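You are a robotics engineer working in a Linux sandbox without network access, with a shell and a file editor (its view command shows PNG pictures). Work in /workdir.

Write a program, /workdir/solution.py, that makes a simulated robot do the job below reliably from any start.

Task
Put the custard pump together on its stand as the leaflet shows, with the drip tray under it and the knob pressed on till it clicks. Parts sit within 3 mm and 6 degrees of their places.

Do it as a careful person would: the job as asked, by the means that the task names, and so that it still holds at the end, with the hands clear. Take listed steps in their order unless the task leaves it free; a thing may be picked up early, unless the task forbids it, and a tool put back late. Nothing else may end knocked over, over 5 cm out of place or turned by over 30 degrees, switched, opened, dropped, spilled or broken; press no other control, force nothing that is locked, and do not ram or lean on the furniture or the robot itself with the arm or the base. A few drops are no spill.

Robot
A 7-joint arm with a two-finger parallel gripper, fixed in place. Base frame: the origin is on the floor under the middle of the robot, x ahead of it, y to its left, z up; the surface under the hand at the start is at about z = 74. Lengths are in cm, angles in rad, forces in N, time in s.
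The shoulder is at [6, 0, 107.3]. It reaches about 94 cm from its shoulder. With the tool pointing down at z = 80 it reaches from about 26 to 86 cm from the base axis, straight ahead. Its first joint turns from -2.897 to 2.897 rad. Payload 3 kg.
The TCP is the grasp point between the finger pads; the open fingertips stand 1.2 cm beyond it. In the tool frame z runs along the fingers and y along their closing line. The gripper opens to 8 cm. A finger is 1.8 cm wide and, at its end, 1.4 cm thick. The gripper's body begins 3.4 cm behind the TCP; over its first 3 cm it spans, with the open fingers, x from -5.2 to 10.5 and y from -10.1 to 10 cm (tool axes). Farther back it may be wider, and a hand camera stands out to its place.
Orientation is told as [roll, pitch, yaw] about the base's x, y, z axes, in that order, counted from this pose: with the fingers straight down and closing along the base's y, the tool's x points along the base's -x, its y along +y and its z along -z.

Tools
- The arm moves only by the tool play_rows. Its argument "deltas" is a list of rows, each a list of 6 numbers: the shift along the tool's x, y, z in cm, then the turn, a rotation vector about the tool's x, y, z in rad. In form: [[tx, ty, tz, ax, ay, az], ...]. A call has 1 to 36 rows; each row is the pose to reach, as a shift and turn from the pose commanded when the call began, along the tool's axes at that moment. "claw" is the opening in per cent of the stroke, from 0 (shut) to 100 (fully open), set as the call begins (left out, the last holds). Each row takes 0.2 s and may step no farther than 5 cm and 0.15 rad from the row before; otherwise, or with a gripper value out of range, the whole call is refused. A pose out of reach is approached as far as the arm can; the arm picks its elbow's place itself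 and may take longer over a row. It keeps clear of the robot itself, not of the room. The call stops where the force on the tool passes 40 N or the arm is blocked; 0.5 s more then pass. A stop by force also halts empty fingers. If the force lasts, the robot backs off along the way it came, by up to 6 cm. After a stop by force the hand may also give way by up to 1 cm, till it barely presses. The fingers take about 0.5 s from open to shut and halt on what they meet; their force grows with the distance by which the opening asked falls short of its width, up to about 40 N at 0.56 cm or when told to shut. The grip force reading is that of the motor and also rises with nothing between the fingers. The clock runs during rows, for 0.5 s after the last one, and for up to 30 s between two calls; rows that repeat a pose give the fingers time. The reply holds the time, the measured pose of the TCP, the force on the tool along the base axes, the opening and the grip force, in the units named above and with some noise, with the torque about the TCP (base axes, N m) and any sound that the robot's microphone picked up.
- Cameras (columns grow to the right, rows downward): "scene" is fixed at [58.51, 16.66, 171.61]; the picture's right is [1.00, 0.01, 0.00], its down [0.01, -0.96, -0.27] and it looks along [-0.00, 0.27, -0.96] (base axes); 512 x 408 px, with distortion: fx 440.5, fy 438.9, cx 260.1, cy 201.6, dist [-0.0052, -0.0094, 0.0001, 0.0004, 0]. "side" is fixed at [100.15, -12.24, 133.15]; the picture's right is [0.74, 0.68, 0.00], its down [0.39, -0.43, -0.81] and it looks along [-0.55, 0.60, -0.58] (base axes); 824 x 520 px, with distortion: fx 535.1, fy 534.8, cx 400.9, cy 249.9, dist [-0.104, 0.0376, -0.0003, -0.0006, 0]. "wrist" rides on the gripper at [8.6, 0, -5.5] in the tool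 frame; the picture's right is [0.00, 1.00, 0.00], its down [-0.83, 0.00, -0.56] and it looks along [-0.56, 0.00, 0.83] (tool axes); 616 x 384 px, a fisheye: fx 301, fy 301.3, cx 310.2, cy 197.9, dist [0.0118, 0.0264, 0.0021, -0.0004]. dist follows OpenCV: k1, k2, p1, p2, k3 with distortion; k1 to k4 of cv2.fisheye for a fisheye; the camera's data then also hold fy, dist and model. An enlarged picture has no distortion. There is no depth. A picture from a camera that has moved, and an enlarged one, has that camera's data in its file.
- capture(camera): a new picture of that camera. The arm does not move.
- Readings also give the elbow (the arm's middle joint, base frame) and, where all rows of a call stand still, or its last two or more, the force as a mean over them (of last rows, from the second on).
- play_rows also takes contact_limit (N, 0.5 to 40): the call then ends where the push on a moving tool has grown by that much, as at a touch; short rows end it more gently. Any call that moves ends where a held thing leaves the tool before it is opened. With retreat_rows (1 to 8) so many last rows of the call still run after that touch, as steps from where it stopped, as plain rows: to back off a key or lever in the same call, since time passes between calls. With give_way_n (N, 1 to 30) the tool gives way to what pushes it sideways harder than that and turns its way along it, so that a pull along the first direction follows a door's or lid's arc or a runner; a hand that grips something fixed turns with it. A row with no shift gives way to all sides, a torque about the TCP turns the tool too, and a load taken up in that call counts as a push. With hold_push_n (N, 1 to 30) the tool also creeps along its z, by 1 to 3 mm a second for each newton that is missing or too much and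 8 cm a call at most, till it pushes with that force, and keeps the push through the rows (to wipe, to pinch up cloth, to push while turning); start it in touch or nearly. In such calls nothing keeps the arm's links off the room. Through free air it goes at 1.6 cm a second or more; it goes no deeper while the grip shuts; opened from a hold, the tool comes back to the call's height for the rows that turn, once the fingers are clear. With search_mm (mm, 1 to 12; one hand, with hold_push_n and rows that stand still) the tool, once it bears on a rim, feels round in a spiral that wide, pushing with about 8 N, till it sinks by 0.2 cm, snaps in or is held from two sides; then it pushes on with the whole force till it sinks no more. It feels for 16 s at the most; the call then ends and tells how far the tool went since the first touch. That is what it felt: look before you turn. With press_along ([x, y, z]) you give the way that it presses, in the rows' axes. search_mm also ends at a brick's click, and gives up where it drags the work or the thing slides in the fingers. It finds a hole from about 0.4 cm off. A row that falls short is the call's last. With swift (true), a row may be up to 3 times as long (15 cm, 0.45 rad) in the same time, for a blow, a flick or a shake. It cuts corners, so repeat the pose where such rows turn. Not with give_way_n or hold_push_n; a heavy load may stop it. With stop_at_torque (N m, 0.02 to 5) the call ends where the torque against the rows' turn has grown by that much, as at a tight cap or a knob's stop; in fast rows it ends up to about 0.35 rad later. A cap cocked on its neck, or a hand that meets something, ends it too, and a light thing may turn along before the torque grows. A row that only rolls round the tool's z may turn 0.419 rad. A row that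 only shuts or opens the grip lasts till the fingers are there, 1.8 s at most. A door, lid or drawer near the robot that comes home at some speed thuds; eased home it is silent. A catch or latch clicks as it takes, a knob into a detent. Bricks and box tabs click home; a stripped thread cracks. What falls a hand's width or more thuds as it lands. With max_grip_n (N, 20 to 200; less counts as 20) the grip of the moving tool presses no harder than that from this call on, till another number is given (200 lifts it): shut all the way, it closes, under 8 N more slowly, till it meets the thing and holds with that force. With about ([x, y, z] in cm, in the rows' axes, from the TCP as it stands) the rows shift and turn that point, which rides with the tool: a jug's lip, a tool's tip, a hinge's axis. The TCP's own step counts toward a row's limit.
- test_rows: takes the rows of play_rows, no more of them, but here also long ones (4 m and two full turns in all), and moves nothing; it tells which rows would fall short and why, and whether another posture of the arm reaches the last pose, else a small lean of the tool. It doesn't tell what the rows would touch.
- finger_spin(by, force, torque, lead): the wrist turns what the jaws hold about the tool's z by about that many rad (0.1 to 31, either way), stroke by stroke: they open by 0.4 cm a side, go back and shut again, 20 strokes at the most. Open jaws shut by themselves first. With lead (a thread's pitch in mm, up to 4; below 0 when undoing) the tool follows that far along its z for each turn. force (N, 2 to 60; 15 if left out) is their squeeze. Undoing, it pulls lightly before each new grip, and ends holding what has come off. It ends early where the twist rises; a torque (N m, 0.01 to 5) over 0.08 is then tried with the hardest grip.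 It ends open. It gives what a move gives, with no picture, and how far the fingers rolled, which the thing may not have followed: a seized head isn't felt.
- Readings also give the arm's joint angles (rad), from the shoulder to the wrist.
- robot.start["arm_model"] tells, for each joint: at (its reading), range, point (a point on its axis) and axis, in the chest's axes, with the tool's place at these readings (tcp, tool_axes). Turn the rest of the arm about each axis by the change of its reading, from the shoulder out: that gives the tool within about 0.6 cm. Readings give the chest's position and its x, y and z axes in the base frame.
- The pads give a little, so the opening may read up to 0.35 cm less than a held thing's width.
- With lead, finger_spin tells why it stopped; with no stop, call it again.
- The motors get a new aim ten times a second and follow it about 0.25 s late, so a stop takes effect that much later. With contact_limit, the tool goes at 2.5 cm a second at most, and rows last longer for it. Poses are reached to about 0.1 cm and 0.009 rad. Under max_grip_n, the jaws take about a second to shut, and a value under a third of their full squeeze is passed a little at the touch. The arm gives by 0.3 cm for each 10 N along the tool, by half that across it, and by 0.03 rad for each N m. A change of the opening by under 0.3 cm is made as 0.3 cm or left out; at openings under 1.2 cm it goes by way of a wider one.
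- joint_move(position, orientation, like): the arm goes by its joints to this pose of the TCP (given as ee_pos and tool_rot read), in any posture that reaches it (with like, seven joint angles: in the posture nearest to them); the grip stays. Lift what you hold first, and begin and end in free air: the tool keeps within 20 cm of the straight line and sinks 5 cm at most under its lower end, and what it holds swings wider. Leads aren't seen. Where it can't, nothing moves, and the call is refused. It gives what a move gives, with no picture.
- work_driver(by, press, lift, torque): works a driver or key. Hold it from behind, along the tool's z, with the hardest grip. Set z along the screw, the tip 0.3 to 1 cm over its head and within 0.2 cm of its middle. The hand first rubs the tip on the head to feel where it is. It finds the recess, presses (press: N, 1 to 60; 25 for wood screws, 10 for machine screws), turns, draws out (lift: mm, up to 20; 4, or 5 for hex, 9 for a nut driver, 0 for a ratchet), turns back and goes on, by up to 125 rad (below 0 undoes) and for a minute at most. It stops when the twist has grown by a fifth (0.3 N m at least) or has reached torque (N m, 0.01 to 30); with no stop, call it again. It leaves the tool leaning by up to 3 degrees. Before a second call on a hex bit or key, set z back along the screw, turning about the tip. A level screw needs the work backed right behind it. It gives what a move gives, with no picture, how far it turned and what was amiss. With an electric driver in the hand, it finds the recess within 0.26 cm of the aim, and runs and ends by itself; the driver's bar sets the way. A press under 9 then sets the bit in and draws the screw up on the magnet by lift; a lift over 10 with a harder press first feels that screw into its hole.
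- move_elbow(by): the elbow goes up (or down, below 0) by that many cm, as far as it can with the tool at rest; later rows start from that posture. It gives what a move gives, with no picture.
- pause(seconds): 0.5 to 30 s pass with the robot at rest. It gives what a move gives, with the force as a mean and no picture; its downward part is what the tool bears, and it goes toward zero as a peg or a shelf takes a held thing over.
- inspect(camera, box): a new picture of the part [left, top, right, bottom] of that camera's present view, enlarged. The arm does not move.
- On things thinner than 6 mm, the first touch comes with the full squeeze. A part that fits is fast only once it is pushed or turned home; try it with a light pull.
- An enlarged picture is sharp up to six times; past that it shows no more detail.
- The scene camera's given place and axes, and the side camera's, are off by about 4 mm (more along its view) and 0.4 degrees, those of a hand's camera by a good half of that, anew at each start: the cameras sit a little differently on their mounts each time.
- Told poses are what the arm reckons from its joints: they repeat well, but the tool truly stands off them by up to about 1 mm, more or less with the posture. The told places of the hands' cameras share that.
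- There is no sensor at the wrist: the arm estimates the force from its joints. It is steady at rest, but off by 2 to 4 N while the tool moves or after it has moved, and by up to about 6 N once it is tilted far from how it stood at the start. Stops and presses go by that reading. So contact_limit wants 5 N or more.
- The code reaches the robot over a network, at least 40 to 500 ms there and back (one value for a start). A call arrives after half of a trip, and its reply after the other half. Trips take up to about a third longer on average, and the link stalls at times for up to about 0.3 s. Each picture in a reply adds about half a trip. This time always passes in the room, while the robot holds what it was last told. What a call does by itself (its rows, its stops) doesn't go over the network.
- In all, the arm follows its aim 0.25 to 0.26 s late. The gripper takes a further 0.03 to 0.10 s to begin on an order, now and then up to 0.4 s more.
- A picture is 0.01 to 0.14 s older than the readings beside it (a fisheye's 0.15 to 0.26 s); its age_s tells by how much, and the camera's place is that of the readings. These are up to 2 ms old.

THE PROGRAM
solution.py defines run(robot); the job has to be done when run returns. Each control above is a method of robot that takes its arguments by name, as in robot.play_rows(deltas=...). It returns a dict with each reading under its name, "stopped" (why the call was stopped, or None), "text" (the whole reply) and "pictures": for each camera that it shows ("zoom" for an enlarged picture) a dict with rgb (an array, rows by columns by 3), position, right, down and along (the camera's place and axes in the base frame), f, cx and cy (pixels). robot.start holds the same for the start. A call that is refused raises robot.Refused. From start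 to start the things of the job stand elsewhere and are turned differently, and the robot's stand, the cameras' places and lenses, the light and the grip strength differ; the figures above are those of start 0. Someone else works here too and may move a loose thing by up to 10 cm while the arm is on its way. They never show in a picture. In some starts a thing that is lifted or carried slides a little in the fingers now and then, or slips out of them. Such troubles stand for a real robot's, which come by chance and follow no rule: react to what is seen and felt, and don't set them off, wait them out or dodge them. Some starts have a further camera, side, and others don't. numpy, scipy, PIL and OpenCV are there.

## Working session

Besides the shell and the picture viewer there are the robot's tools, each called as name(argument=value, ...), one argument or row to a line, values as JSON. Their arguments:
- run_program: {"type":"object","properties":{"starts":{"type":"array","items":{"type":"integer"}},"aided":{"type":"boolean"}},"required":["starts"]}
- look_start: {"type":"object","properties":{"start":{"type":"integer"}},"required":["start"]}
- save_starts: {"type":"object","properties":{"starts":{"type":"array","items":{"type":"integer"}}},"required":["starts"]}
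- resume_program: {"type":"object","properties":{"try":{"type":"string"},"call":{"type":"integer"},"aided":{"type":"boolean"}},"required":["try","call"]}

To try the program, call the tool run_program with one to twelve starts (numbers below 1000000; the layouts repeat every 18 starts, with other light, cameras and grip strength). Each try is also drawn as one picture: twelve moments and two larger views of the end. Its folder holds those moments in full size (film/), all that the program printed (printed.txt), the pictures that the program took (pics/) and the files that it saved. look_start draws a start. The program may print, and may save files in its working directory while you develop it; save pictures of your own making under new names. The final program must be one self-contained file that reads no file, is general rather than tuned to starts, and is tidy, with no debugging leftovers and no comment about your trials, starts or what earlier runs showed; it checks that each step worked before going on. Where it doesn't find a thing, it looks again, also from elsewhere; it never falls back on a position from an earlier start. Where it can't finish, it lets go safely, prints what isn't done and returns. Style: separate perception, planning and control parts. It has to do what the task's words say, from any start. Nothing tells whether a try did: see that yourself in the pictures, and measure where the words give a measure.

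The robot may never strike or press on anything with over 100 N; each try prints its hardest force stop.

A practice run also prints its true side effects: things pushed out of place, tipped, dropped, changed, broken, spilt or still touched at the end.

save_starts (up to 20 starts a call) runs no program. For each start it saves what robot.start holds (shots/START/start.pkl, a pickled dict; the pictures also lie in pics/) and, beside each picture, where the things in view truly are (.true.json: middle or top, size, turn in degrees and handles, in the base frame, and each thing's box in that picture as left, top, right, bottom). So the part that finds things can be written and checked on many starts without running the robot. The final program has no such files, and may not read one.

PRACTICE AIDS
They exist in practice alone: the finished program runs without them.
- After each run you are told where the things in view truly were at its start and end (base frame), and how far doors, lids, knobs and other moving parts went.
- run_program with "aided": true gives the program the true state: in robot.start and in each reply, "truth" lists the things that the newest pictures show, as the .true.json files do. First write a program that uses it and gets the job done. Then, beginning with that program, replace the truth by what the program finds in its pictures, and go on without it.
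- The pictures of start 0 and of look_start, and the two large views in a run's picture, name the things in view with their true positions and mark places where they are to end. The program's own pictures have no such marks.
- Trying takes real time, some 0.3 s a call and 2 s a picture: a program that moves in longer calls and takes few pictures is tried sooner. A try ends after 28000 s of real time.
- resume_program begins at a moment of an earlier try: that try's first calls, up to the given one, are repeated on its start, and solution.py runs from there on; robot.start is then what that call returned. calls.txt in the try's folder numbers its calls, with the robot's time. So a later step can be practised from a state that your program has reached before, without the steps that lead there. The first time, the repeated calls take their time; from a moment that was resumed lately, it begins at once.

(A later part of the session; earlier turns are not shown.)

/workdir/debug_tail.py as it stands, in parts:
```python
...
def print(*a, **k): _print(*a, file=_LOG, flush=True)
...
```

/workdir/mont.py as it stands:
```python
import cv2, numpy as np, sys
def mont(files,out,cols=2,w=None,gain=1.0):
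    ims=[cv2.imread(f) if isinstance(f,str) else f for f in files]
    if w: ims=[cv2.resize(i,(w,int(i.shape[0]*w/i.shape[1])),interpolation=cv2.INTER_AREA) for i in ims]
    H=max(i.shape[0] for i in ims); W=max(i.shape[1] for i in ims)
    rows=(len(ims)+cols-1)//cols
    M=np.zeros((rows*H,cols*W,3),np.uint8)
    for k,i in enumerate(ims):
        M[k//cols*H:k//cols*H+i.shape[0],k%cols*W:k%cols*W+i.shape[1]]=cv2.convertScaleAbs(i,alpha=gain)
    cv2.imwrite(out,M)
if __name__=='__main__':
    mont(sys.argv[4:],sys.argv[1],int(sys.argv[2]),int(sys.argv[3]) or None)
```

run_program(
  starts=[0,1,2,3,4,5,6,7],
  aided=true,
)

```text
start 0: the program ran to its end; ended at 475 s after 253 calls; force stops 0; side effects: none; picture: runs/020_start0/film.png
truly, at the start (base frame, cm): custard pump stand middle [51.3, 35.2, 77.8], turned -54.0 degrees; drip tray middle [66.1, 18.0, 74.9], turned 47.0 degrees; pump nozzle middle [60.6, 48.2, 76.4], turned 175.0 degrees; seal ring middle [60.5, 12.2, 74.4], turned 54.0 degrees; pump barrel middle [76.7, 24.2, 76.6], turned 83.0 degrees; plunger spring middle [40.9, 28.0, 75.3], turned 61.0 degrees; custard hopper middle [49.0, 58.6, 77.6], turned -26.0 degrees; pump plunger middle [74.7, 34.2, 80.1], turned -45.0 degrees; custard sieve middle [29.8, 57.0, 75.0], turned -117.0 degrees; hopper lid middle [38.0, 44.7, 75.3], turned -53.0 degrees; plunger knob middle [68.8, 26.8, 75.3], turned -26.0 degrees; pump parts holder middle [72.7, 36.1, 75.1], turned -45.0 degrees
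truly, at the end (base frame, cm): custard pump stand middle [51.3, 35.2, 77.8], turned -54.0 degrees; drip tray middle [48.5, 33.1, 76.4], turned -54.0 degrees; pump nozzle middle [49.8, 34.1, 81.4], turned -155.0 degrees; seal ring middle [49.8, 34.1, 82.0], turned 68.0 degrees; pump barrel middle [49.7, 34.1, 85.0], turned 68.0 degrees; plunger spring middle [49.7, 34.1, 85.1], turned 50.0 degrees; custard hopper middle [49.7, 34.2, 89.8], turned -39.0 degrees; pump plunger middle [49.8, 34.1, 92.0], turned -31.0 degrees; custard sieve middle [49.8, 34.1, 91.9], turned -131.0 degrees; hopper lid middle [49.8, 34.1, 94.1], turned -113.0 degrees; plunger knob middle [49.8, 34.1, 97.9], turned 35.0 degrees; pump parts holder middle [72.7, 36.1, 75.1], turned -45.0 degrees

start 1: the program ran to its end; ended at 234 s after 213 calls; force stops 0; side effects: none; picture: runs/020_start1/film.png
truly, at the start (base frame, cm): custard pump stand middle [58.8, 44.6, 77.8], turned -45.0 degrees; drip tray middle [48.2, 29.8, 74.9], turned -65.0 degrees; pump nozzle middle [49.0, 50.4, 76.4], turned -123.0 degrees; seal ring middle [62.2, 25.5, 74.4], turned -151.0 degrees; pump barrel middle [83.4, 30.3, 76.6], turned 99.0 degrees; plunger spring middle [62.5, 16.6, 75.3], turned 162.0 degrees; custard hopper middle [43.6, 59.8, 77.6], turned -59.0 degrees; pump plunger middle [70.6, 31.3, 80.1], turned -40.0 degrees; custard sieve middle [27.2, 54.1, 75.0], turned -74.0 degrees; hopper lid middle [37.4, 40.5, 75.3], turned -93.0 degrees; plunger knob middle [68.5, 21.3, 75.3], turned -179.0 degrees; tartlet middle [73.8, 5.2, 75.5], turned 135.0 degrees; tartlet middle [79.8, 11.2, 75.5], turned -175.0 degrees
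truly, at the end (base frame, cm): custard pump stand middle [58.8, 44.6, 77.8], turned -45.0 degrees; drip tray middle [56.3, 42.1, 76.4], turned -45.0 degrees; pump nozzle middle [58.7, 58.1, 75.2], turned 42.0 degrees; seal ring middle [62.2, 25.5, 74.4], turned -151.0 degrees; pump barrel middle [83.4, 30.3, 76.6], turned 99.0 degrees; plunger spring middle [62.5, 16.6, 75.3], turned 162.0 degrees; custard hopper middle [43.6, 59.8, 77.6], turned -59.0 degrees; pump plunger middle [70.6, 31.3, 80.1], turned -40.0 degrees; custard sieve middle [27.2, 54.1, 75.0], turned -74.0 degrees; hopper lid middle [37.4, 40.5, 75.3], turned -93.0 degrees; plunger knob middle [68.5, 21.3, 75.3], turned -179.0 degrees; tartlet middle [73.8, 5.2, 75.5], turned 135.0 degrees; pump parts holder middle [68.4, 33.1, 75.1], turned -40.0 degrees; tartlet middle [79.8, 11.2, 75.5], turned -175.0 degrees; narrow tray middle [82.7, 14.1, 74.4], turned -45.0 degrees
Refused: 103.62499999999999 is not a number from 0 to 100

start 2: the program ran to its end; ended at 174 s after 107 calls; force stops 0; side effects: none; picture: runs/020_start2/film.png
truly, at the start (base frame, cm): custard pump stand middle [54.4, 48.7, 77.8], turned -45.0 degrees; drip tray middle [45.1, 35.7, 74.9], turned -153.0 degrees; pump nozzle middle [73.3, 25.2, 76.4], turned 132.0 degrees; seal ring middle [65.1, 19.1, 74.4], turned -163.0 degrees; pump barrel middle [35.3, 45.2, 76.6], turned 0.0 degrees; plunger spring middle [70.4, 41.9, 75.3], turned -24.0 degrees; custard hopper middle [45.1, 60.7, 77.6], turned -41.0 degrees; pump plunger middle [65.2, 34.0, 80.1], turned -22.0 degrees; custard sieve middle [35.4, 68.2, 75.0], turned 44.0 degrees; hopper lid middle [26.4, 53.5, 75.3], turned 171.0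 degrees; plunger knob middle [55.6, 21.9, 75.3], turned 154.0 degrees
truly, at the end (base frame, cm): custard pump stand middle [54.4, 48.7, 77.8], turned -45.0 degrees; drip tray middle [51.9, 46.2, 76.4], turned -45.0 degrees; pump nozzle middle [53.0, 47.3, 81.4], turned 176.0 degrees; seal ring middle [65.1, 19.2, 74.4], turned -169.0 degrees; pump barrel middle [35.3, 45.2, 76.6], turned 0.0 degrees; plunger spring middle [70.4, 41.9, 75.3], turned -24.0 degrees; custard hopper middle [45.1, 60.7, 77.6], turned -41.0 degrees; pump plunger middle [65.2, 34.0, 80.1], turned -22.0 degrees; custard sieve middle [35.4, 68.2, 75.0], turned 44.0 degrees; hopper lid middle [26.4, 53.5, 75.3], turned 171.0 degrees; plunger knob middle [55.6, 21.9, 75.3], turned 154.0 degrees; pump parts holder middle [62.6, 35.0, 75.1], turned -22.0 degrees; tartlet middle [70.3, 8.8, 75.5], turned 135.0 degrees; tartlet middle [76.2, 14.7, 75.5], turned -175.0 degrees; narrow tray middle [79.2, 17.7, 74.4], turned -45.0 degrees; tartlet middle [82.2, 20.6, 75.5], turned -125.0 degrees
<run_path>.Trouble: the seal ring is not in the fingers as it was

start 3: the program ran to its end; ended at 519 s after 284 calls; force stops 0; side effects: none; picture: runs/020_start3/film.png
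truly, at the start (base frame, cm): custard pump stand middle [63.0, 49.1, 77.8], turned -38.0 degrees; drip tray middle [52.9, 29.5, 74.9], turned 10.0 degrees; pump nozzle middle [59.7, 18.5, 76.4], turned -129.0 degrees; seal ring middle [64.9, 21.0, 74.4], turned -3.0 degrees; pump barrel middle [73.1, 23.8, 76.6], turned -122.0 degrees; plunger spring middle [88.5, 33.4, 75.3], turned -1.0 degrees; custard hopper middle [52.0, 64.3, 77.6], turned 157.0 degrees; pump plunger middle [80.5, 38.1, 80.1], turned -13.0 degrees; custard sieve middle [31.9, 61.5, 75.0], turned -54.0 degrees; hopper lid middle [40.4, 46.7, 75.3], turned 68.0 degrees; plunger knob middle [65.8, 35.4, 75.3], turned -48.0 degrees
truly, at the end (base frame, cm): custard pump stand middle [63.0, 49.1, 77.8], turned -38.0 degrees; drip tray middle [60.9, 46.2, 76.4], turned -38.0 degrees; pump nozzle middle [61.7, 47.5, 81.4], turned -98.0 degrees; seal ring middle [61.8, 47.5, 82.0], turned -7.0 degrees; pump barrel middle [61.7, 47.5, 85.0], turned -92.0 degrees; plunger spring middle [61.7, 47.5, 85.1], turned -49.0 degrees; custard hopper middle [61.6, 47.5, 89.8], turned 126.0 degrees; pump plunger middle [61.7, 47.5, 92.0], turned -1.0 degrees; custard sieve middle [61.7, 47.5, 91.9], turned -68.0 degrees; hopper lid middle [61.7, 47.5, 94.1], turned 51.0 degrees; plunger knob middle [61.7, 47.5, 98.0], turned -78.0 degrees; custard pump leaflet middle [85.3, 61.4, 87.3], turned -48.0 degrees; pump parts holder middle [77.8, 38.7, 75.1], turned -13.0 degrees

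start 4: the program ran to its end; ended at 363 s after 243 calls; force stops 0; side effects: none; picture: runs/020_start4/film.png
truly, at the start (base frame, cm): custard pump stand middle [29.0, 52.5, 77.8], turned 0.0 degrees; drip tray middle [50.0, 37.5, 74.9], turned 8.0 degrees; pump nozzle middle [48.6, 61.9, 76.4], turned 76.0 degrees; seal ring middle [58.5, 39.1, 74.4], turned 179.0 degrees; pump barrel middle [53.4, 49.7, 76.6], turned -155.0 degrees; plunger spring middle [39.5, 45.1, 75.3], turned -147.0 degrees; custard hopper middle [11.3, 41.7, 77.6], turned -83.0 degrees; pump plunger middle [47.2, 56.3, 80.1], turned 3.0 degrees; custard sieve middle [3.8, 67.5, 75.0], turned 132.0 degrees; hopper lid middle [27.4, 36.9, 75.3], turned -84.0 degrees; plunger knob middle [55.6, 58.8, 75.3], turned -130.0 degrees; pump parts holder middle [44.4, 56.2, 75.1], turned 3.0 degrees; tartlet middle [68.5, 35.9, 75.5], turned -180.0 degrees
truly, at the end (base frame, cm): custard pump stand middle [29.0, 52.5, 77.8], turned 0.0 degrees; drip tray middle [29.1, 49.0, 76.4], turned 0.0 degrees; pump nozzle middle [29.0, 50.5, 81.4], turned 39.0 degrees; seal ring middle [29.0, 50.5, 82.0], turned -108.0 degrees; pump barrel middle [29.0, 50.4, 85.0], turned 176.0 degrees; plunger spring middle [29.0, 50.5, 85.1], turned -94.0 degrees; custard hopper middle [29.0, 50.4, 89.8], turned -98.0 degrees; pump plunger middle [29.0, 50.4, 92.0], turned 17.0 degrees; custard sieve middle [29.1, 50.4, 91.9], turned 104.0 degrees; hopper lid middle [29.1, 50.4, 94.1], turned -85.0 degrees; plunger knob middle [29.1, 50.4, 98.0], turned -115.0 degrees; pump parts holder middle [44.4, 56.2, 75.1], turned 3.0 degrees; custard pump leaflet middle [34.9, 80.1, 87.3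], turned -15.0 degrees

start 5: the program ran to its end; ended at 525 s after 294 calls; force stops 0; side effects: none; picture: runs/020_start5/film.png
truly, at the start (base frame, cm): custard pump stand middle [63.6, 35.3, 77.8], turned -45.0 degrees; drip tray middle [62.8, 8.4, 74.9], turned 40.0 degrees; pump nozzle middle [70.2, 24.5, 76.4], turned -136.0 degrees; seal ring middle [76.5, 8.9, 74.4], turned 7.0 degrees; pump barrel middle [68.5, 13.9, 76.6], turned -47.0 degrees; plunger spring middle [54.6, 19.4, 75.3], turned -117.0 degrees; custard hopper middle [52.5, 51.3, 77.6], turned 114.0 degrees; pump plunger middle [81.0, 28.8, 80.1], turned -33.0 degrees; custard sieve middle [34.0, 43.3, 75.0], turned 7.0 degrees; hopper lid middle [43.7, 30.1, 75.3], turned -73.0 degrees; plunger knob middle [73.7, 17.0, 75.3], turned -72.0 degrees
truly, at the end (base frame, cm): custard pump stand middle [63.6, 35.3, 77.8], turned -45.0 degrees; drip tray middle [61.2, 32.8, 76.4], turned -45.0 degrees; pump nozzle middle [62.3, 33.9, 81.4], turned -105.0 degrees; seal ring middle [62.2, 33.9, 82.0], turned 119.0 degrees; pump barrel middle [62.3, 33.9, 85.0], turned -33.0 degrees; plunger spring middle [62.2, 33.9, 85.1], turned -107.0 degrees; custard hopper middle [62.3, 33.9, 89.8], turned 100.0 degrees; pump plunger middle [62.3, 33.9, 92.0], turned -29.0 degrees; custard sieve middle [62.4, 34.0, 91.9], turned -23.0 degrees; hopper lid middle [62.4, 33.9, 94.1], turned -87.0 degrees; plunger knob middle [62.3, 33.9, 98.0], turned -26.0 degrees; custard pump leaflet middle [83.2, 51.1, 87.3], turned -37.0 degrees; pump parts holder middle [78.6, 30.3, 75.1], turned -33.0 degrees

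start 6: the program ran to its end; ended at 896 s after 486 calls; force stops 1, the hardest at 40 N; side effects: cp knob on the floor; picture: runs/020_start6/film.png
truly, at the start (base frame, cm): custard pump stand middle [59.9, 39.1, 77.8], turned -49.0 degrees; drip tray middle [35.7, 36.1, 74.9], turned 35.0 degrees; pump nozzle middle [44.4, 43.4, 76.4], turned 71.0 degrees; seal ring middle [65.9, 8.2, 74.4], turned 20.0 degrees; pump barrel middle [63.3, 15.4, 76.6], turned 105.0 degrees; plunger spring middle [60.2, 23.9, 75.3], turned 18.0 degrees; custard hopper middle [48.0, 59.8, 77.6], turned 134.0 degrees; pump plunger middle [75.7, 22.8, 80.1], turned -42.0 degrees; custard sieve middle [36.5, 54.3, 75.0], turned 45.0 degrees; hopper lid middle [46.3, 25.5, 75.3], turned -17.0 degrees; plunger knob middle [79.2, 32.4, 75.3], turned -14.0 degrees; tartlet middle [73.8, -1.8, 75.5], turned 135.0 degrees; tartlet middle [79.8, 4.1, 75.5], turned -175.0 degrees
truly, at the end (base frame, cm): custard pump stand middle [59.9, 39.1, 77.8], turned -49.0 degrees; drip tray middle [57.2, 36.8, 76.4], turned -49.0 degrees; pump nozzle middle [58.4, 37.8, 81.4], turned 56.0 degrees; seal ring middle [58.5, 37.8, 82.0], turned 102.0 degrees; pump barrel middle [58.5, 37.8, 85.0], turned 120.0 degrees; plunger spring middle [58.5, 37.8, 85.1], turned 7.0 degrees; custard hopper middle [58.5, 37.9, 89.8], turned 119.0 degrees; pump plunger middle [58.5, 37.8, 92.0], turned -30.0 degrees; custard sieve middle [58.5, 37.8, 91.9], turned 7.0 degrees; hopper lid middle [58.6, 37.9, 94.1], turned -21.0 degrees; plunger knob middle [37.2, 14.1, 6.7], turned -37.0 degrees; pump parts holder middle [73.6, 24.6, 75.1], turned -42.0 degrees; tartlet middle [79.8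, 4.1, 75.5], turned -175.0 degrees; tartlet middle [73.8, -1.8, 75.5], turned 135.0 degrees; narrow tray middle [82.7, 7.1, 74.4], turned -45.0 degrees; tartlet middle [85.7, 10.0, 75.5], turned -125.0 degrees
<run_path>.Trouble: the part has slipped out of the fingers

start 7: the program ran to its end; ended at 432 s after 275 calls; force stops 0; side effects: none; picture: runs/020_start7/film.png
truly, at the start (base frame, cm): custard pump stand middle [56.3, 49.7, 77.8], turned 47.0 degrees; drip tray middle [60.3, 31.4, 74.9], turned -141.0 degrees; pump nozzle middle [77.9, 28.7, 76.4], turned -76.0 degrees; seal ring middle [66.4, 38.8, 74.4], turned -91.0 degrees; pump barrel middle [68.6, 22.1, 76.6], turned -9.0 degrees; plunger spring middle [44.1, 34.8, 75.3], turned 168.0 degrees; custard hopper middle [45.6, 61.2, 77.6], turned -51.0 degrees; pump plunger middle [78.1, 40.6, 80.1], turned -51.0 degrees; custard sieve middle [30.7, 67.4, 75.0], turned -154.0 degrees; hopper lid middle [35.4, 51.2, 75.3], turned 137.0 degrees; plunger knob middle [62.3, 58.9, 75.3], turned 139.0 degrees; tartlet middle [73.8, 12.3, 75.5], turned 135.0 degrees; tartlet middle [79.8, 18.2, 75.5], turned -175.0 degrees; narrow tray middle [82.7, 21.2, 74.4], turned -45.0 degrees; pump parts holder middle [76.3, 42.7, 75.1], turned -51.0 degrees; tartlet middle [85.7, 24.2, 75.5], turned -125.0 degrees
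truly, at the end (base frame, cm): custard pump stand middle [56.3, 49.7, 77.8], turned 47.0 degrees; drip tray middle [58.9, 47.1, 76.4], turned 47.0 degrees; pump nozzle middle [57.8, 48.2, 81.4], turned -76.0 degrees; seal ring middle [57.8, 48.3, 82.0], turned -45.0 degrees; pump barrel middle [57.8, 48.2, 85.0], turned 21.0 degrees; plunger spring middle [57.8, 48.1, 85.1], turned -174.0 degrees; custard hopper middle [57.8, 48.2, 89.8], turned -66.0 degrees; pump plunger middle [57.8, 48.2, 92.0], turned -32.0 degrees; custard sieve middle [57.9, 48.2, 91.9], turned 177.0 degrees; hopper lid middle [57.9, 48.2, 94.1], turned 121.0 degrees; plunger knob middle [57.8, 48.2, 98.0], turned 4.0 degrees; custard pump leaflet middle [73.8, 71.9, 87.3], turned -33.0 degrees; pump parts holder middle [76.5, 42.4, 75.1], turned -51.0 degrees
```

```bash
cd /workdir && W=150 ./S 020 | awk '!(/Looking/ && seen[$0 cur]++>1) {print} /^==/{cur=$2}'
```

```text
== 020_start0 real time 400 cpu 47
PUT_ASIDE drip tray (after #37)
  #249 play_[18] {'contact_limit': 20} t467 [49.98, 34.3, 98.82] w3.63/40 heard: snap | stopped in row 10: CONTACT
== 020_start1 real time 237 cpu 46
  #66 play_[24]  t92 [49.91, 49.65, 89.84] w0.00/20 heard: thud | stopped in row 6: the held thing left the tool
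Looking again: the part has slipped out of the fingers.
   placed nozzle MISSING
Looking again: the nozzle is not to be seen.
   placed nozzle MISSING
Looking again: the nozzle is not to be seen.
   placed nozzle MISSING
   placed nozzle MISSING
   placed nozzle MISSING
   placed nozzle MISSING
<run_path>.Trouble: the nozzle is not to be seen
== 020_start2 real time 173 cpu 27
PUT_ASIDE drip tray (after #38)
Looking again: the seal ring is not in the fingers as it was.
<run_path>.Trouble: the seal ring is not in the fingers as it was
<run_path>.Trouble: the seal ring is not in the fingers as it was
   held seal ring 0.16/0.45 slid [-0.81  0.01  0.57] turn [-0.   29.07 -0.  ] err [-11.42  28.49  13.3 ] tilt 29.6/0 nom err [-12.02  27.89  13.79] 
   held seal ring 0.20/0.45 slid [-0.44  0.   -1.26] turn [-0.  27.8  0. ] err [-18.72  13.5    5.35] tilt 28.3/0 nom err [-19.07  13.16   4.01] 
== 020_start3 real time 438 cpu 49
PUT_ASIDE plunger (after #118)
PUT_ASIDE spring (after #133)
Looking again: the fingers did not close on the lid.
  #280 play_[18] {'contact_limit': 20} t511 [61.64, 47.47, 98.6] w3.66/30 heard: snap | stopped in row 12: CONTACT
   held sieve 0.37/0.42 slid [-0.    0.03  0.3 ] turn [-0.    0.15 -0.  ] err [-0.01  0.07 -0.01] tilt 0.4/0 nom err [0.01 0.06 0.25] 
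== 020_start4 real time 339 cpu 39
  #239 play_[18] {'contact_limit': 20} t358 [29.03, 50.47, 98.73] w3.67/24 heard: snap | stopped in row 11: CONTACT
   held seal ring 0.38/0.45 slid [ 0.01 -0.01  0.34] turn [ 0.    0.09 -0.  ] err [ 0.04 -0.11  0.17] tilt 0.7/0 nom err [0.   0.06 0.43] 
== 020_start5 real time 436 cpu 50
TAMP seal ring (after #94)
Looking again: the fingers did not close on the barrel.
Looking again: the part has slipped out of the fingers.
Looking again: the part has slipped out of the fingers.
  #290 play_[18] {'contact_limit': 20} t518 [62.47, 34.03, 99.11] w3.65/25 heard: snap | stopped in row 11: CONTACT
   held knob 0.36/0.29 slid [-0.03 -0.02  0.27] turn [ 0.   -0.42  0.  ] err [ 0.06  0.06 -0.08] tilt 0.4/0 nom err [0.02 0.07 0.26] 
== 020_start6 real time 938 cpu 60
  #224 play_[18]  t404 [79.1, 32.28, 99.04] w0.00/25 heard: thud | stopped in row 7: the held thing left the tool
Looking again: the part has slipped out of the fingers.
Looking again: the knob met something on its way in.
Looking again: the knob met something on its way in.
Looking again: the part has slipped out of the fingers.
Looking again: the arm stopped on its way (out of reach).
  #486 play_[17]  t895 [61.86, 17.4, 95.7] w0.00/26 heard: thud | stops so far: 1, the hardest at 40 N | stopped in row 11: the held thing left the to
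<run_path>.Trouble: the arm stopped on its way (out of reach)
<run_path>.Trouble: the part has slipped out of the fingers
   held knob 0.31/0.02 slid [-0.53 -0.03  0.99] turn [0.   1.23 0.  ] err [ 0.05  0.08 -0.89] tilt 1.2/179 nom err [-0.44 -0.15  0.07] 
== 020_start7 real time 383 cpu 46
PUT_ASIDE knob (after #40)
TAMP seal ring (after #115)
Looking again: the fingers did not close on the spring.
  #271 play_[18] {'contact_limit': 20} t426 [57.98, 48.24, 98.61] w3.66/37 heard: snap | stopped in row 13: CONTACT
   held seal ring 0.41/0.46 slid [-0.03 -0.02  0.42] turn [ 0.   -0.03  0.  ] err [ 0.02 -0.09 -0.04] tilt 0.5/1 nom err [0.04 0.01 0.32] 
```

```bash
cd /workdir && sh(){ W=$4 ./L 020 $1 | awk "/$2/,/$3/" | sed 's/ q3=[-0-9.]*//; s/; the commanded pose is now the measured one//'; }; echo "--- 3 lid"; sh 3 "FIT lid" "SURVEY" 150; echo "--- 5 barrel"; sh 5 "FIT barrel" "SURVEY" 150 | head -14; echo "--- 7 spring"; sh 7 "FIT spring" "SURVEY" 150 | head -12; echo '--- 5 slipped';  W=170 ./L 020 5 | grep -B4 "left the tool" | sed 's/ q3=[-0-9.]*//'; echo '--- 2 ring'; sh 2 "FIT seal" "Traceback" 170
```

```text
--- 3 lid
FIT lid (after #228)
PICK lid (after #228)
  #229 play_[1] {'claw': 45.0} t412 [61.58, 47.41, 105.46] F[1.1, -1.1, -1.4] w3.62/0 
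  #232 play_[10]  t418 [40.21, 46.87, 83.54] F[0.0, 0.9, -1.2] w3.62/0 
   standing lid 0.50 moved [ 0.13 -0.04 -0.02] err [-0.06  0.06 -0.04] tilt 0.0/0
  #234 play_[5]  t421 [40.4, 46.83, 81.02] F[0.1, -0.1, -1.4] w3.62/0 
  #235 play_[12] {'contact_limit': 7} t424 [40.38, 46.89, 76.51] F[0.7, -0.1, -1.8] w3.62/0 
  #236 play_[1] {'claw': 0.0} t425 [40.37, 46.88, 76.49] F[0.8, -0.1, -1.7] w0.00/23 
TROUBLE in pick the fingers did not close on the lid
TROUBLE in fit the fingers did not close on the lid
Looking again: the fingers did not close on the lid.
RECOVER  (after #236)
  #237 play_[1] {'claw': 12.5} t426 [40.37, 46.88, 76.5] F[0.7, -0.1, -1.7] w0.99/0 
  #238 play_[7]  t428 [40.4, 46.84, 81.53] F[-0.5, -1.5, -1.8] w0.99/0 
SURVEY (after #238)
FIT lid (after #243)
PICK lid (after #243)
  #244 play_[1] {'claw': 45.0} t439 [11.1, 31.61, 106.0] F[-0.4, -0.5, -2.3] w3.60/0 
  #247 play_[10]  t447 [42.26, 40.93, 83.49] F[0.3, 1.0, -2.2] w3.60/0 
   standing lid 0.50 moved [ 0.15 -0.09  0.01] err [ 0.    0.05 -0.05] tilt 0.0/0
  #249 play_[5]  t449 [42.38, 40.8, 80.89] F[-0.2, 0.0, -1.3] w3.60/0 
  #250 play_[12] {'contact_limit': 7} t452 [42.38, 40.8, 76.46] F[0.8, -0.7, -0.9] w3.60/0 
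  #251 play_[1] {'claw': 0.0} t454 [42.38, 40.81, 76.47] F[1.0, -0.7, -1.0] w2.13/30 
   held lid 0.46/0.00 slid [-0.   -0.   -0.02] turn [ 0.07  0.09 -0.  ] err [-0.04 -0.03 -0.03] tilt 0.2/0 nom err [-0.04 -0.04 -0.05] 
  #253 play_[6]  t456 [42.39, 40.79, 79.86] F[-1.1, -0.3, -1.9] w2.13/30 
  #254 play_[17]  t461 [61.24, 53.78, 103.41] F[-0.3, -0.6, -2.6] w2.13/30 
   held lid 0.27/0.46 slid [-0.02 -0.   -0.05] turn [-0.    0.01  0.  ] err [ 0.02 -0.04 -0.04] tilt 0.1/0 nom err [ 0.   -0.06 -0.11] 
  #257 play_[5]  t464 [61.85, 47.44, 103.43] F[-0.3, 0.2, -1.7] w2.13/30 
  #258 play_[5]  t466 [61.88, 47.44, 100.02] F[0.1, -1.8, -2.2] w2.13/30 
  #259 play_[8] {'contact_limit': 7} t469 [61.7, 47.53, 98.78] F[0.1, -0.2, -2.1] w2.13/29 
  #260 play_[13] {'contact_limit': 7} t472 [61.69, 47.55, 95.26] F[0.6, -0.3, -3.2] w2.13/30 
  #261 play_[1] {'claw': 45.0} t474 [61.69, 47.55, 95.28] F[0.6, -0.4, -2.7] w3.63/0 
  #262 play_[10]  t476 [61.67, 47.61, 104.4] F[-0.5, -0.1, -1.4] w3.63/0 
   seated lid 0.36 off seat [-0.03 -0.02 -0.01] err [-0.04  0.03 -0.07] tilt 0.1/0
   HOME True
   SEATED lid [61.7, 47.5, 94.1] [92.8, 95.4] 0 stand [63.0, 49.1, 77.8]
FIT knob (after #263)
PICK knob (after #263)
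  #264 play_[1] {'claw': 65.0} t479 [61.67, 47.6, 104.39] F[-0.5, -0.1, -1.4] w5.23/0 
  #265 play_[6]  t481 [55.61, 42.39, 104.31] F[-0.7, -0.2, -1.4] w5.23/0 
  #267 play_[10]  t486 [65.55, 35.34, 83.04] F[-0.2, -0.1, -1.9] w5.23/0 
   standing knob 0.52 moved [ 0.26  0.02 -0.04] err [-0.04  0.01 -0.01] tilt 0.0/0
  #269 play_[5]  t489 [65.81, 35.32, 80.52] F[-1.0, 0.4, -0.3] w5.23/0 
  #270 play_[12] {'contact_limit': 7} t492 [65.78, 35.32, 76.0] F[1.2, -1.0, -1.4] w5.23/0 
  #271 play_[1] {'claw': 0.0} t494 [65.78, 35.32, 76.01] F[1.4, -1.0, -1.4] w3.66/30 
   held knob 0.22/0.00 slid [-0.03  0.01  0.03] turn [-0.31 -0.23 -0.  ] err [ 0.01  0.02 -0.14] tilt 0.3/0 nom err [ 0.   -0.   -0.11] 
  #273 play_[6]  t496 [65.77, 35.36, 79.48] F[-0.2, -0.8, -3.1] w3.66/30 
  #274 play_[18]  t501 [61.67, 47.38, 103.49] F[1.0, 0.8, -0.2] w3.66/30 
   held knob 0.23/0.22 slid [-0.1   0.01 -0.02] turn [-0.   -0.09 -0.  ] err [ 0.1   0.03 -0.13] tilt 0.4/0 nom err [ 0.03 -0.06 -0.13] 
  #277 play_[4]  t504 [61.63, 47.39, 103.58] F[0.0, 1.1, -0.9] w3.66/30 
  #278 play_[5]  t506 [61.68, 47.4, 100.15] F[-0.2, -0.5, -2.0] w3.66/31 
  #279 play_[8] {'contact_limit': 7} t508 [61.58, 47.39, 98.78] F[0.7, -0.5, -0.8] w3.66/30 
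PRESS_HOME  (after #279)
  #280 play_[18] {'contact_limit': 20} t511 [61.64, 47.47, 98.6] F[-0.5, -2.2, -0.5] w3.66/30 heard: snap | stopped in row 12: CONTACT
  #281 play_[1] {'claw': 65.0} t513 [61.55, 47.39, 98.6] F[0.0, -1.3, -1.3] w5.15/0 
  #282 play_[9]  t515 [61.6, 47.47, 106.12] F[0.4, 0.1, -2.1] w5.15/0 
   seated knob 0.53 off seat [0.01 0.01 0.01] err [-0.02  0.01 -0.15] tilt 0.2/0
   HOME True
   SEATED knob [61.7, 47.5, 98.0] [96.6, 99.3] 0 stand [63.0, 49.1, 77.8]
  #284 play_[8]  t518 [61.61, 47.5, 112.14] F[0.4, 0.3, -1.2] w5.15/0 
real time 438 cpu 49
--- 5 barrel
FIT barrel (after #100)
PICK barrel (after #100)
  #101 play_[1] {'claw': 60.0} t177 [62.14, 33.78, 91.55] F[-0.3, 0.1, -1.0] w4.82/0 
  #103 play_[5]  t181 [68.83, 13.86, 85.4] F[-0.1, 0.4, 1.8] w4.82/0 
   standing barrel 0.46 moved [-0.29  0.12 -0.03] err [ 0.    0.04 -0.01] tilt 0.0/0
  #105 play_[5]  t183 [68.51, 14.0, 82.85] F[0.6, 0.2, 2.6] w4.82/0 
  #106 play_[12] {'contact_limit': 7} t187 [68.53, 13.98, 78.38] F[0.4, 0.1, 1.0] w4.82/0 
  #107 play_[1] {'claw': 0.0} t188 [68.53, 13.98, 78.38] F[0.4, 0.1, 1.0] w0.00/19 
TROUBLE in pick the fingers did not close on the barrel
TROUBLE in fit the fingers did not close on the barrel
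Looking again: the fingers did not close on the barrel.
RECOVER  (after #107)
  #108 play_[1] {'claw': 12.5} t189 [68.53, 13.99, 78.38] F[0.4, 0.1, 1.1] w0.99/0 
  #109 play_[7]  t191 [68.54, 13.99, 83.42] F[-0.3, 0.5, -0.4] w0.99/0 
--- 7 spring
FIT spring (after #140)
PICK spring (after #140)
  #141 play_[1] {'claw': 46.25} t219 [57.89, 48.25, 93.53] F[0.4, -0.5, 0.5] w3.69/0 
  #144 play_[6]  t224 [43.86, 35.08, 83.64] F[-0.1, 0.5, 1.6] w3.69/0 
   standing spring 0.31 moved [ 0.19 -0.31  0.  ] err [ 0.04 -0.   -0.02] tilt 0.0/0
  #146 play_[5]  t226 [44.03, 34.76, 81.15] F[0.6, 0.3, 1.9] w3.69/0 
  #147 play_[12] {'contact_limit': 7} t229 [44.03, 34.81, 76.67] F[0.8, -0.1, 1.4] w3.69/0 
  #148 play_[1] {'claw': 0.0} t230 [44.03, 34.81, 76.68] F[0.7, -0.2, 1.3] w0.00/30 
TROUBLE in pick the fingers did not close on the spring
TROUBLE in fit the fingers did not close on the spring
Looking again: the fingers did not close on the spring.
RECOVER  (after #148)
--- 5 slipped
  #122 play_[5]  t214 [60.4, 10.04, 82.9] F[0.0, -0.1, 1.9] w4.80/0 
  #123 play_[12] {'contact_limit': 7} t217 [60.39, 9.98, 78.37] F[1.4, -0.5, 0.8] w4.80/0 
  #124 play_[1] {'claw': 0.0} t218 [60.39, 10.0, 78.38] F[1.0, -0.3, 0.8] w3.41/25 
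   held barrel 0.41/0.00 slid [ 0.02  0.02 -0.05] turn [-0.18  0.05  0.  ] err [-0.02 -0.02  0.01] tilt 0.1/0 nom err [ 0.   -0.03 -0.05] 
  #126 play_[6]  t221 [60.39, 10.01, 81.61] F[-0.6, -0.2, 1.0] w0.00/19 stopped in row 5: the held thing left the tool; the commanded pose is now the measured one
--
  #180 play_[12] {'contact_limit': 7} t315 [56.11, 47.79, 80.53] F[-0.7, 0.5, 1.5] w2.42/0 
  #181 play_[1] {'claw': 0.0} t316 [56.1, 47.79, 80.54] F[-1.1, 0.4, 1.9] w0.40/25 
   held hopper 0.47/0.00 slid [-0.05 -0.14  0.06] turn [0.37 0.03 0.02] err [-0.03 -0.   -0.07] tilt 0.1/0 nom err [-0.15  0.04 -0.01] 
  #183 play_[6]  t319 [56.07, 47.76, 84.08] F[-0.4, -0.6, -0.9] w0.40/25 
  #184 play_[14]  t321 [55.99, 47.81, 96.31] F[0.1, 0.0, 2.3] w0.00/19 stopped in row 5: the held thing left the tool; the commanded pose is now the measured one
--- 2 ring
FIT seal ring (after #94)
PICK seal ring (after #94)
  #95 play_[1] {'claw': 65.0} t148 [52.97, 47.24, 90.21] F[0.2, -0.3, -2.2] w5.22/0 
  #97 play_[6]  t153 [65.04, 18.76, 82.36] F[1.9, -0.7, -0.2] w5.22/0 
   standing seal ring 0.52 moved [ 0.06  0.1  -0.05] err [-0.02  0.   -0.06] tilt 0.0/0
  #99 play_[5]  t155 [65.13, 18.85, 79.8] F[0.9, -0.1, 0.2] w5.22/0 
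  #100 play_[12] {'contact_limit': 7} t158 [65.16, 18.84, 75.31] F[-0.8, -1.4, 2.5] w5.22/0 
  #101 play_[6] {'claw': 45.0} t164 [65.16, 18.85, 75.32] F[-1.3, -1.3, 1.9] w3.65/2 
   held seal ring 0.45/0.00 slid [ 0.16  0.   -0.13] turn [-0.26  0.36 -0.  ] err [-0.17  0.04  0.07] tilt 0.4/0 nom err [-0.02  0.04 -0.06] 
  #103 play_[6]  t166 [65.14, 18.82, 78.78] F[-0.6, -1.1, -0.6] w3.62/1 
  #104 play_[15]  t170 [53.14, 47.14, 89.17] F[0.3, -1.8, 1.0] w3.62/0 
   held seal ring 0.16/0.45 slid [-0.81  0.01  0.57] turn [-0.   29.07 -0.  ] err [-11.42  28.49  13.3 ] tilt 29.6/0 nom err [-12.02  27.89  13.79] 
TROUBLE in fit the seal ring is not in the fingers as it was
Looking again: the seal ring is not in the fingers as it was.
RECOVER  (after #105)
  #106 play_[11]  t174 [46.09, 32.41, 79.39] F[0.5, 0.2, -0.4] w3.62/0 
   held seal ring 0.20/0.45 slid [-0.44  0.   -1.26] turn [-0.  27.8  0. ] err [-18.72  13.5    5.35] tilt 28.3/0 nom err [-19.07  13.16   4.01] 
TROUBLE in recover the seal ring is not in the fingers as it was
Traceback (most recent call last):
```

```bash
cd /workdir && W=170 ./L 020 6 | awk '/FIT knob/,0' | grep -a "^[A-Z]\|standing knob\|held\|thud\|stops\|reach" | grep -av "^TROUBLE\|^PICK\|^RECOVER" | sed 's/ q3=[-0-9.]*//; s/; the commanded pose is now the measured one//' | cut -c1-150 | awk 'NR<=16 || NR>40'
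```

```text
FIT knob (after #212)
   standing knob 0.43 moved [-0.23 -0.2  -0.04] err [-0.06  0.13 -0.01] tilt 0.0/0
   held knob 0.34/0.00 slid [-0.04 -0.02 -0.01] turn [-0.22 -0.09 -0.01] err [-0.04  0.08 -0.12] tilt 0.5/0 nom err [-0.01  0.13 -0.11] 
  #224 play_[18]  t404 [79.1, 32.28, 99.04] F[1.6, 0.0, 1.3] w0.00/25 heard: thud | stopped in row 7: the held thing left the tool; the commanded pose
Looking again: the part has slipped out of the fingers.
SURVEY (after #226)
FIT knob (after #234)
   standing knob 0.22 moved [ 0.09 -0.15  0.01] err [ 0.15  0.19 -0.4 ] tilt 0.0/58
   held knob 0.04/0.00 slid [ 0.   -0.01 -0.01] turn [ 0.01 -0.    0.  ] err [ 0.06  0.18 -0.39] tilt 0.0/58 nom err [ 0.07  0.18 -0.4 ] 
   held knob 0.09/0.04 slid [-0.01 -0.   -0.01] turn [-0. -0. -0.] err [-0.14  0.15 -0.31] tilt 0.5/59 nom err [-0.15  0.15 -0.33] 
   held knob 0.11/0.04 slid [-0.03 -0.    0.02] turn [-0.    0.04 -0.  ] err [-0.13  0.13 -0.36] tilt 0.2/59 nom err [-0.16  0.14 -0.34] 
   held knob 0.09/0.04 slid [-0.01  0.   -0.03] turn [-0.   -0.05 -0.  ] err [-0.15  0.2  -0.31] tilt 0.4/59 nom err [-0.18  0.2  -0.35] 
Looking again: the knob met something on its way in.
   held knob 0.07/0.04 slid [-0.02 -0.    0.  ] turn [ 0.   -0.01  0.  ] err [-0.07  0.16 -0.44] tilt 0.2/59 nom err [-0.1   0.17 -0.44] 
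   standing knob 0.21 moved [0.06 0.12 0.  ] err [-0.06  0.22 -0.32] tilt 0.2/58
SURVEY (after #278)
Looking again: the part has slipped out of the fingers.
SURVEY (after #392)
FIT knob (after #398)
   standing knob 0.26 moved [-0.41 -0.3   0.  ] err [-0.22 -0.09  0.  ] tilt 0.0/180
   held knob 0.01/0.00 slid [ 0.03  0.01 -0.04] turn [-0.05 -0.03 -0.  ] err [-0.26 -0.19 -0.05] tilt 0.1/180 nom err [-0.24 -0.18 -0.1 ] 
   held knob 0.04/0.01 slid [-0.01  0.   -0.05] turn [-0.   -0.19  0.  ] err [-0.32 -0.04  0.1 ] tilt 0.1/180 nom err [-0.3  -0.04  0.01] 
   held knob 0.04/0.01 slid [-0.05  0.   -0.03] turn [-0.   -0.07  0.  ] err [-0.27  0.04  0.08] tilt 0.3/180 nom err [-0.29  0.02  0.  ] 
   held knob 0.04/0.01 slid [-0.03  0.   -0.03] turn [-0.   -0.13  0.  ] err [-0.29 -0.03  0.04] tilt 0.3/179 nom err [-0.29 -0.04 -0.04] 
Looking again: the knob met something on its way in.
   held knob 0.02/0.01 slid [-0.02  0.    0.02] turn [-0.   -0.18  0.  ] err [-0.28  0.04 -0.07] tilt 0.3/180 nom err [-0.26  0.03 -0.09] 
   standing knob 0.25 moved [-0.3  -0.08  0.  ] err [-0.48  0.02  0.17] tilt 0.3/180
SURVEY (after #439)
FIT knob (after #444)
   standing knob 0.24 moved [ 0.01 -0.01  0.  ] err [-0.47  0.01  0.17] tilt 0.3/180
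   held knob 0.02/0.00 slid [ 0.03 -0.01 -0.03] turn [-0.07  0.2  -0.  ] err [-0.42 -0.12  0.1 ] tilt 0.2/179 nom err [-0.4  -0.1   0.07] 
   held knob 0.31/0.02 slid [-0.53 -0.03  0.99] turn [0.   1.23 0.  ] err [ 0.05  0.08 -0.89] tilt 1.2/179 nom err [-0.44 -0.15  0.07] 
PRESS_HOME  (after #461)
   held knob 0.30/0.31 slid [ 0.08 -0.01 -0.17] turn [0.   3.19 0.  ] err [ 0.04  0.1  -0.92] tilt 3.6/177 nom err [ 0.05  0.14 -1.12] 
PRESS_HOME  (after #471)
  #474 play_[18] {'contact_limit': 36} t866 [58.2, 37.83, 99.58] F[2.0, 0.0, 4.0] w3.61/36 stops so far: 1, the hardest at 40 N | stopped in row 17: t
  #475 play_[8]  t868 [58.21, 37.82, 104.41] F[1.2, 0.4, -1.4] w3.61/36 stops so far: 1, the hardest at 40 N
  #476 play_[4]  t870 [57.96, 37.66, 104.37] F[1.9, 1.2, -0.5] w3.61/36 stops so far: 1, the hardest at 40 N
   held knob 0.24/0.30 slid [ 0.02  0.01 -0.01] turn [-0.   0.2 -0. ] err [ 0.09  0.12 -0.84] tilt 0.3/180 nom err [ 0.12  0.14 -0.87] 
  #479 play_[4]  t874 [57.96, 37.66, 104.36] F[2.0, 1.2, -0.6] w3.61/36 stops so far: 1, the hardest at 40 N
  #480 play_[5]  t876 [57.98, 37.68, 100.96] F[2.5, 0.3, 2.1] w3.61/36 stops so far: 1, the hardest at 40 N
  #481 play_[8] {'contact_limit': 7} t878 [57.95, 37.66, 99.6] F[2.3, -0.4, 0.1] w3.61/36 stops so far: 1, the hardest at 40 N
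PRESS_HOME  (after #481)
  #482 play_[18] {'contact_limit': 20} t881 [58.0, 37.67, 99.57] F[1.1, 0.0, 2.6] w3.61/36 stops so far: 1, the hardest at 40 N | stopped in row 11: C
  #483 play_[18] {'contact_limit': 30} t885 [58.18, 37.8, 99.58] F[1.7, 0.5, 4.0] w3.61/36 stops so far: 1, the hardest at 40 N | stopped in row 15: C
  #484 play_[18] {'contact_limit': 36} t889 [58.45, 38.05, 99.28] F[0.4, -0.3, 35.7] w3.65/36 stops so far: 1, the hardest at 40 N
  #485 play_[8]  t892 [58.28, 37.88, 102.3] F[0.9, 0.3, -1.1] w3.65/36 stops so far: 1, the hardest at 40 N
Looking again: the arm stopped on its way (out of reach).
  #486 play_[17]  t895 [61.86, 17.4, 95.7] F[1.6, -0.3, -0.5] w0.00/26 heard: thud | stops so far: 1, the hardest at 40 N | stopped in row 11: the hel
Traceback (most recent call last):
<run_path>.Trouble: the arm stopped on its way (out of reach)
During handling of the above exception, another exception occurred:
Traceback (most recent call last):
```

```bash
cd /workdir && ls runs/020_start6 | grep knob | tr '\n' ' '; ls runs/020_start1/pics | grep -v json | sed -n 24,44p | tr '\n' ' '; python3 -c "
import json; d=json.load(open('shots/0/pics/000_scene.true.json')) if __import__('os').path.exists('shots/0/pics/000_scene.true.json') else None; print(d[0] if isinstance(d,list) else str(d)[:600])"; for s in 0 1 2 3 4 5 6 7; do grep -a -A9 "PICK seal" runs/020_start$s/log.txt | grep -a "claw': 45" | sed 's/.*w\([0-9]\)/w\1/' | cut -c1-9 | tr '\n' ' '; grep -a "held seal" runs/020_start$s/log.txt | cut -c18-62 | tr '\n' '|'; grep -a "seated seal" runs/020_start$s/log.txt | head -1 | cut -c20-60; echo; done
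```

```text
fit_218_knob.jpg fit_222_held_knob.jpg fit_242_knob.jpg fit_246_held_knob.jpg fit_250_held_knob.jpg fit_258_held_knob.jpg fit_265_held_knob.jpg fit_273_held_knob.jpg fit_278_knob.jpg fit_290_knob.jpg fit_294_held_knob.jpg fit_297_held_knob.jpg fit_305_held_knob.jpg fit_313_held_knob.jpg fit_321_held_knob.jpg fit_326_knob.jpg fit_337_knob.jpg fit_341_held_knob.jpg fit_344_held_knob.jpg fit_352_held_knob.jpg fit_360_held_knob.jpg fit_368_held_knob.jpg fit_373_knob.jpg fit_384_knob.jpg fit_388_held_knob.jpg fit_403_knob.jpg fit_407_held_knob.jpg fit_410_held_knob.jpg fit_418_held_knob.jpg fit_426_held_knob.jpg fit_434_held_knob.jpg fit_439_knob.jpg fit_450_knob.jpg fit_454_held_knob.jpg fit_457_held_knob.jpg fit_467_held_knob.jpg fit_477_held_knob.jpg 040_zoom.png 042_zoom.png 049_zoom.png 054_zoom.png 058_zoom.png 059_zoom.png 068_zoom.png 072_zoom.png 077_zoom.png 088_scene.png 089_zoom.png 090_zoom.png 091_zoom.png 092_side.png 093_zoom.png 096_scene.png 097_zoom.png 098_side.png 099_zoom.png 102_wrist.png 105_wrist.png {'time_s': 0.0, 'things': [{'name': 'custard pump stand', 'centre': [51.3, 35.2, 77.8], 'size': [13.0, 16.0, 7.6], 'yaw': -54.0, 'tilt': 0, 'foot_top_z': [74.0, 81.6], 'box': [186, 196, 277, 283]}, {'name': 'drip tray', 'centre': [66.1, 18.0, 74.9], 'size': [8.0, 11.2, 1.8], 'yaw': 47.0, 'tilt': 0, 'foot_top_z': [74.0, 75.8], 'box': [267, 288, 321, 340]}, {'name': 'pump nozzle', 'centre': [60.6, 48.2, 76.4], 'size': [2.4, 2.4, 4.8], 'yaw': 175.0, 'tilt': 0, 'foot_top_z': [74.0, 78.8], 'box': [268, 173, 279, 187]}, {'name': 'seal ring', 'centre': [60.5, 12.2, 74.4], 'size': [3.8, 3.8, 0.8], 'ya
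w3.63/2 q  0.45/0.00 slid [ 0.14 -0.01 -0.09] turn [-0.| 0.38/0.45 slid [ 0.01 -0.02 -0.  ] turn [ 0.| 0.54 off seat [ 0.04 -0.01  0.07] err [ 


w3.65/2 q  0.45/0.00 slid [ 0.16  0.   -0.13] turn [-0.| 0.16/0.45 slid [-0.81  0.01  0.57] turn [-0.| 0.20/0.45 slid [-0.44  0.   -1.26] turn [-0.|
w3.55/1 q  0.46/0.00 slid [ 0.04 -0.01 -0.04] turn [0.0| 0.38/0.46 slid [-0.01 -0.    0.2 ] turn [ 0.| 0.52 off seat [ 0.01 -0.05  0.06] err [-

w3.60/1 q  0.45/0.00 slid [ 0.16 -0.03 -0.08] turn [0.0| 0.38/0.45 slid [ 0.01 -0.01  0.34] turn [ 0.| 0.50 off seat [ 0.02 -0.07  0.08] err [0

w3.45/1 q  0.43/0.00 slid [-0.08  0.01  0.06] turn [-0.| 0.38/0.43 slid [-0.01 -0.    0.04] turn [ 0.| 0.27 off seat [ 0.03 -0.01  1.21] err [ 

w3.65/2 q  0.44/0.00 slid [ 0.13 -0.03 -0.12] turn [-0.| 0.36/0.44 slid [ 0.02 -0.02 -0.02] turn [ 0.| 0.53 off seat [-0.    0.05  0.07] err [-

w3.63/1 q  0.46/0.00 slid [ 0.11 -0.04 -0.05] turn [-0.| 0.41/0.46 slid [-0.03 -0.02  0.42] turn [ 0.| 0.35 off seat [ 0.02 -0.01  1.5 ] err [ 
```

```bash
cd /workdir && r=runs/020_start6; python3 mont.py /tmp/m.jpg 4 400 $r/fit_218_knob.jpg $r/fit_242_knob.jpg $r/fit_403_knob.jpg $r/fit_250_held_knob.jpg runs/020_start1/pics/088_scene.png runs/020_start1/pics/092_side.png runs/020_start1/pics/102_wrist.png runs/020_start2/fit_105_held_ring.jpg
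```

```text
(no output)
```

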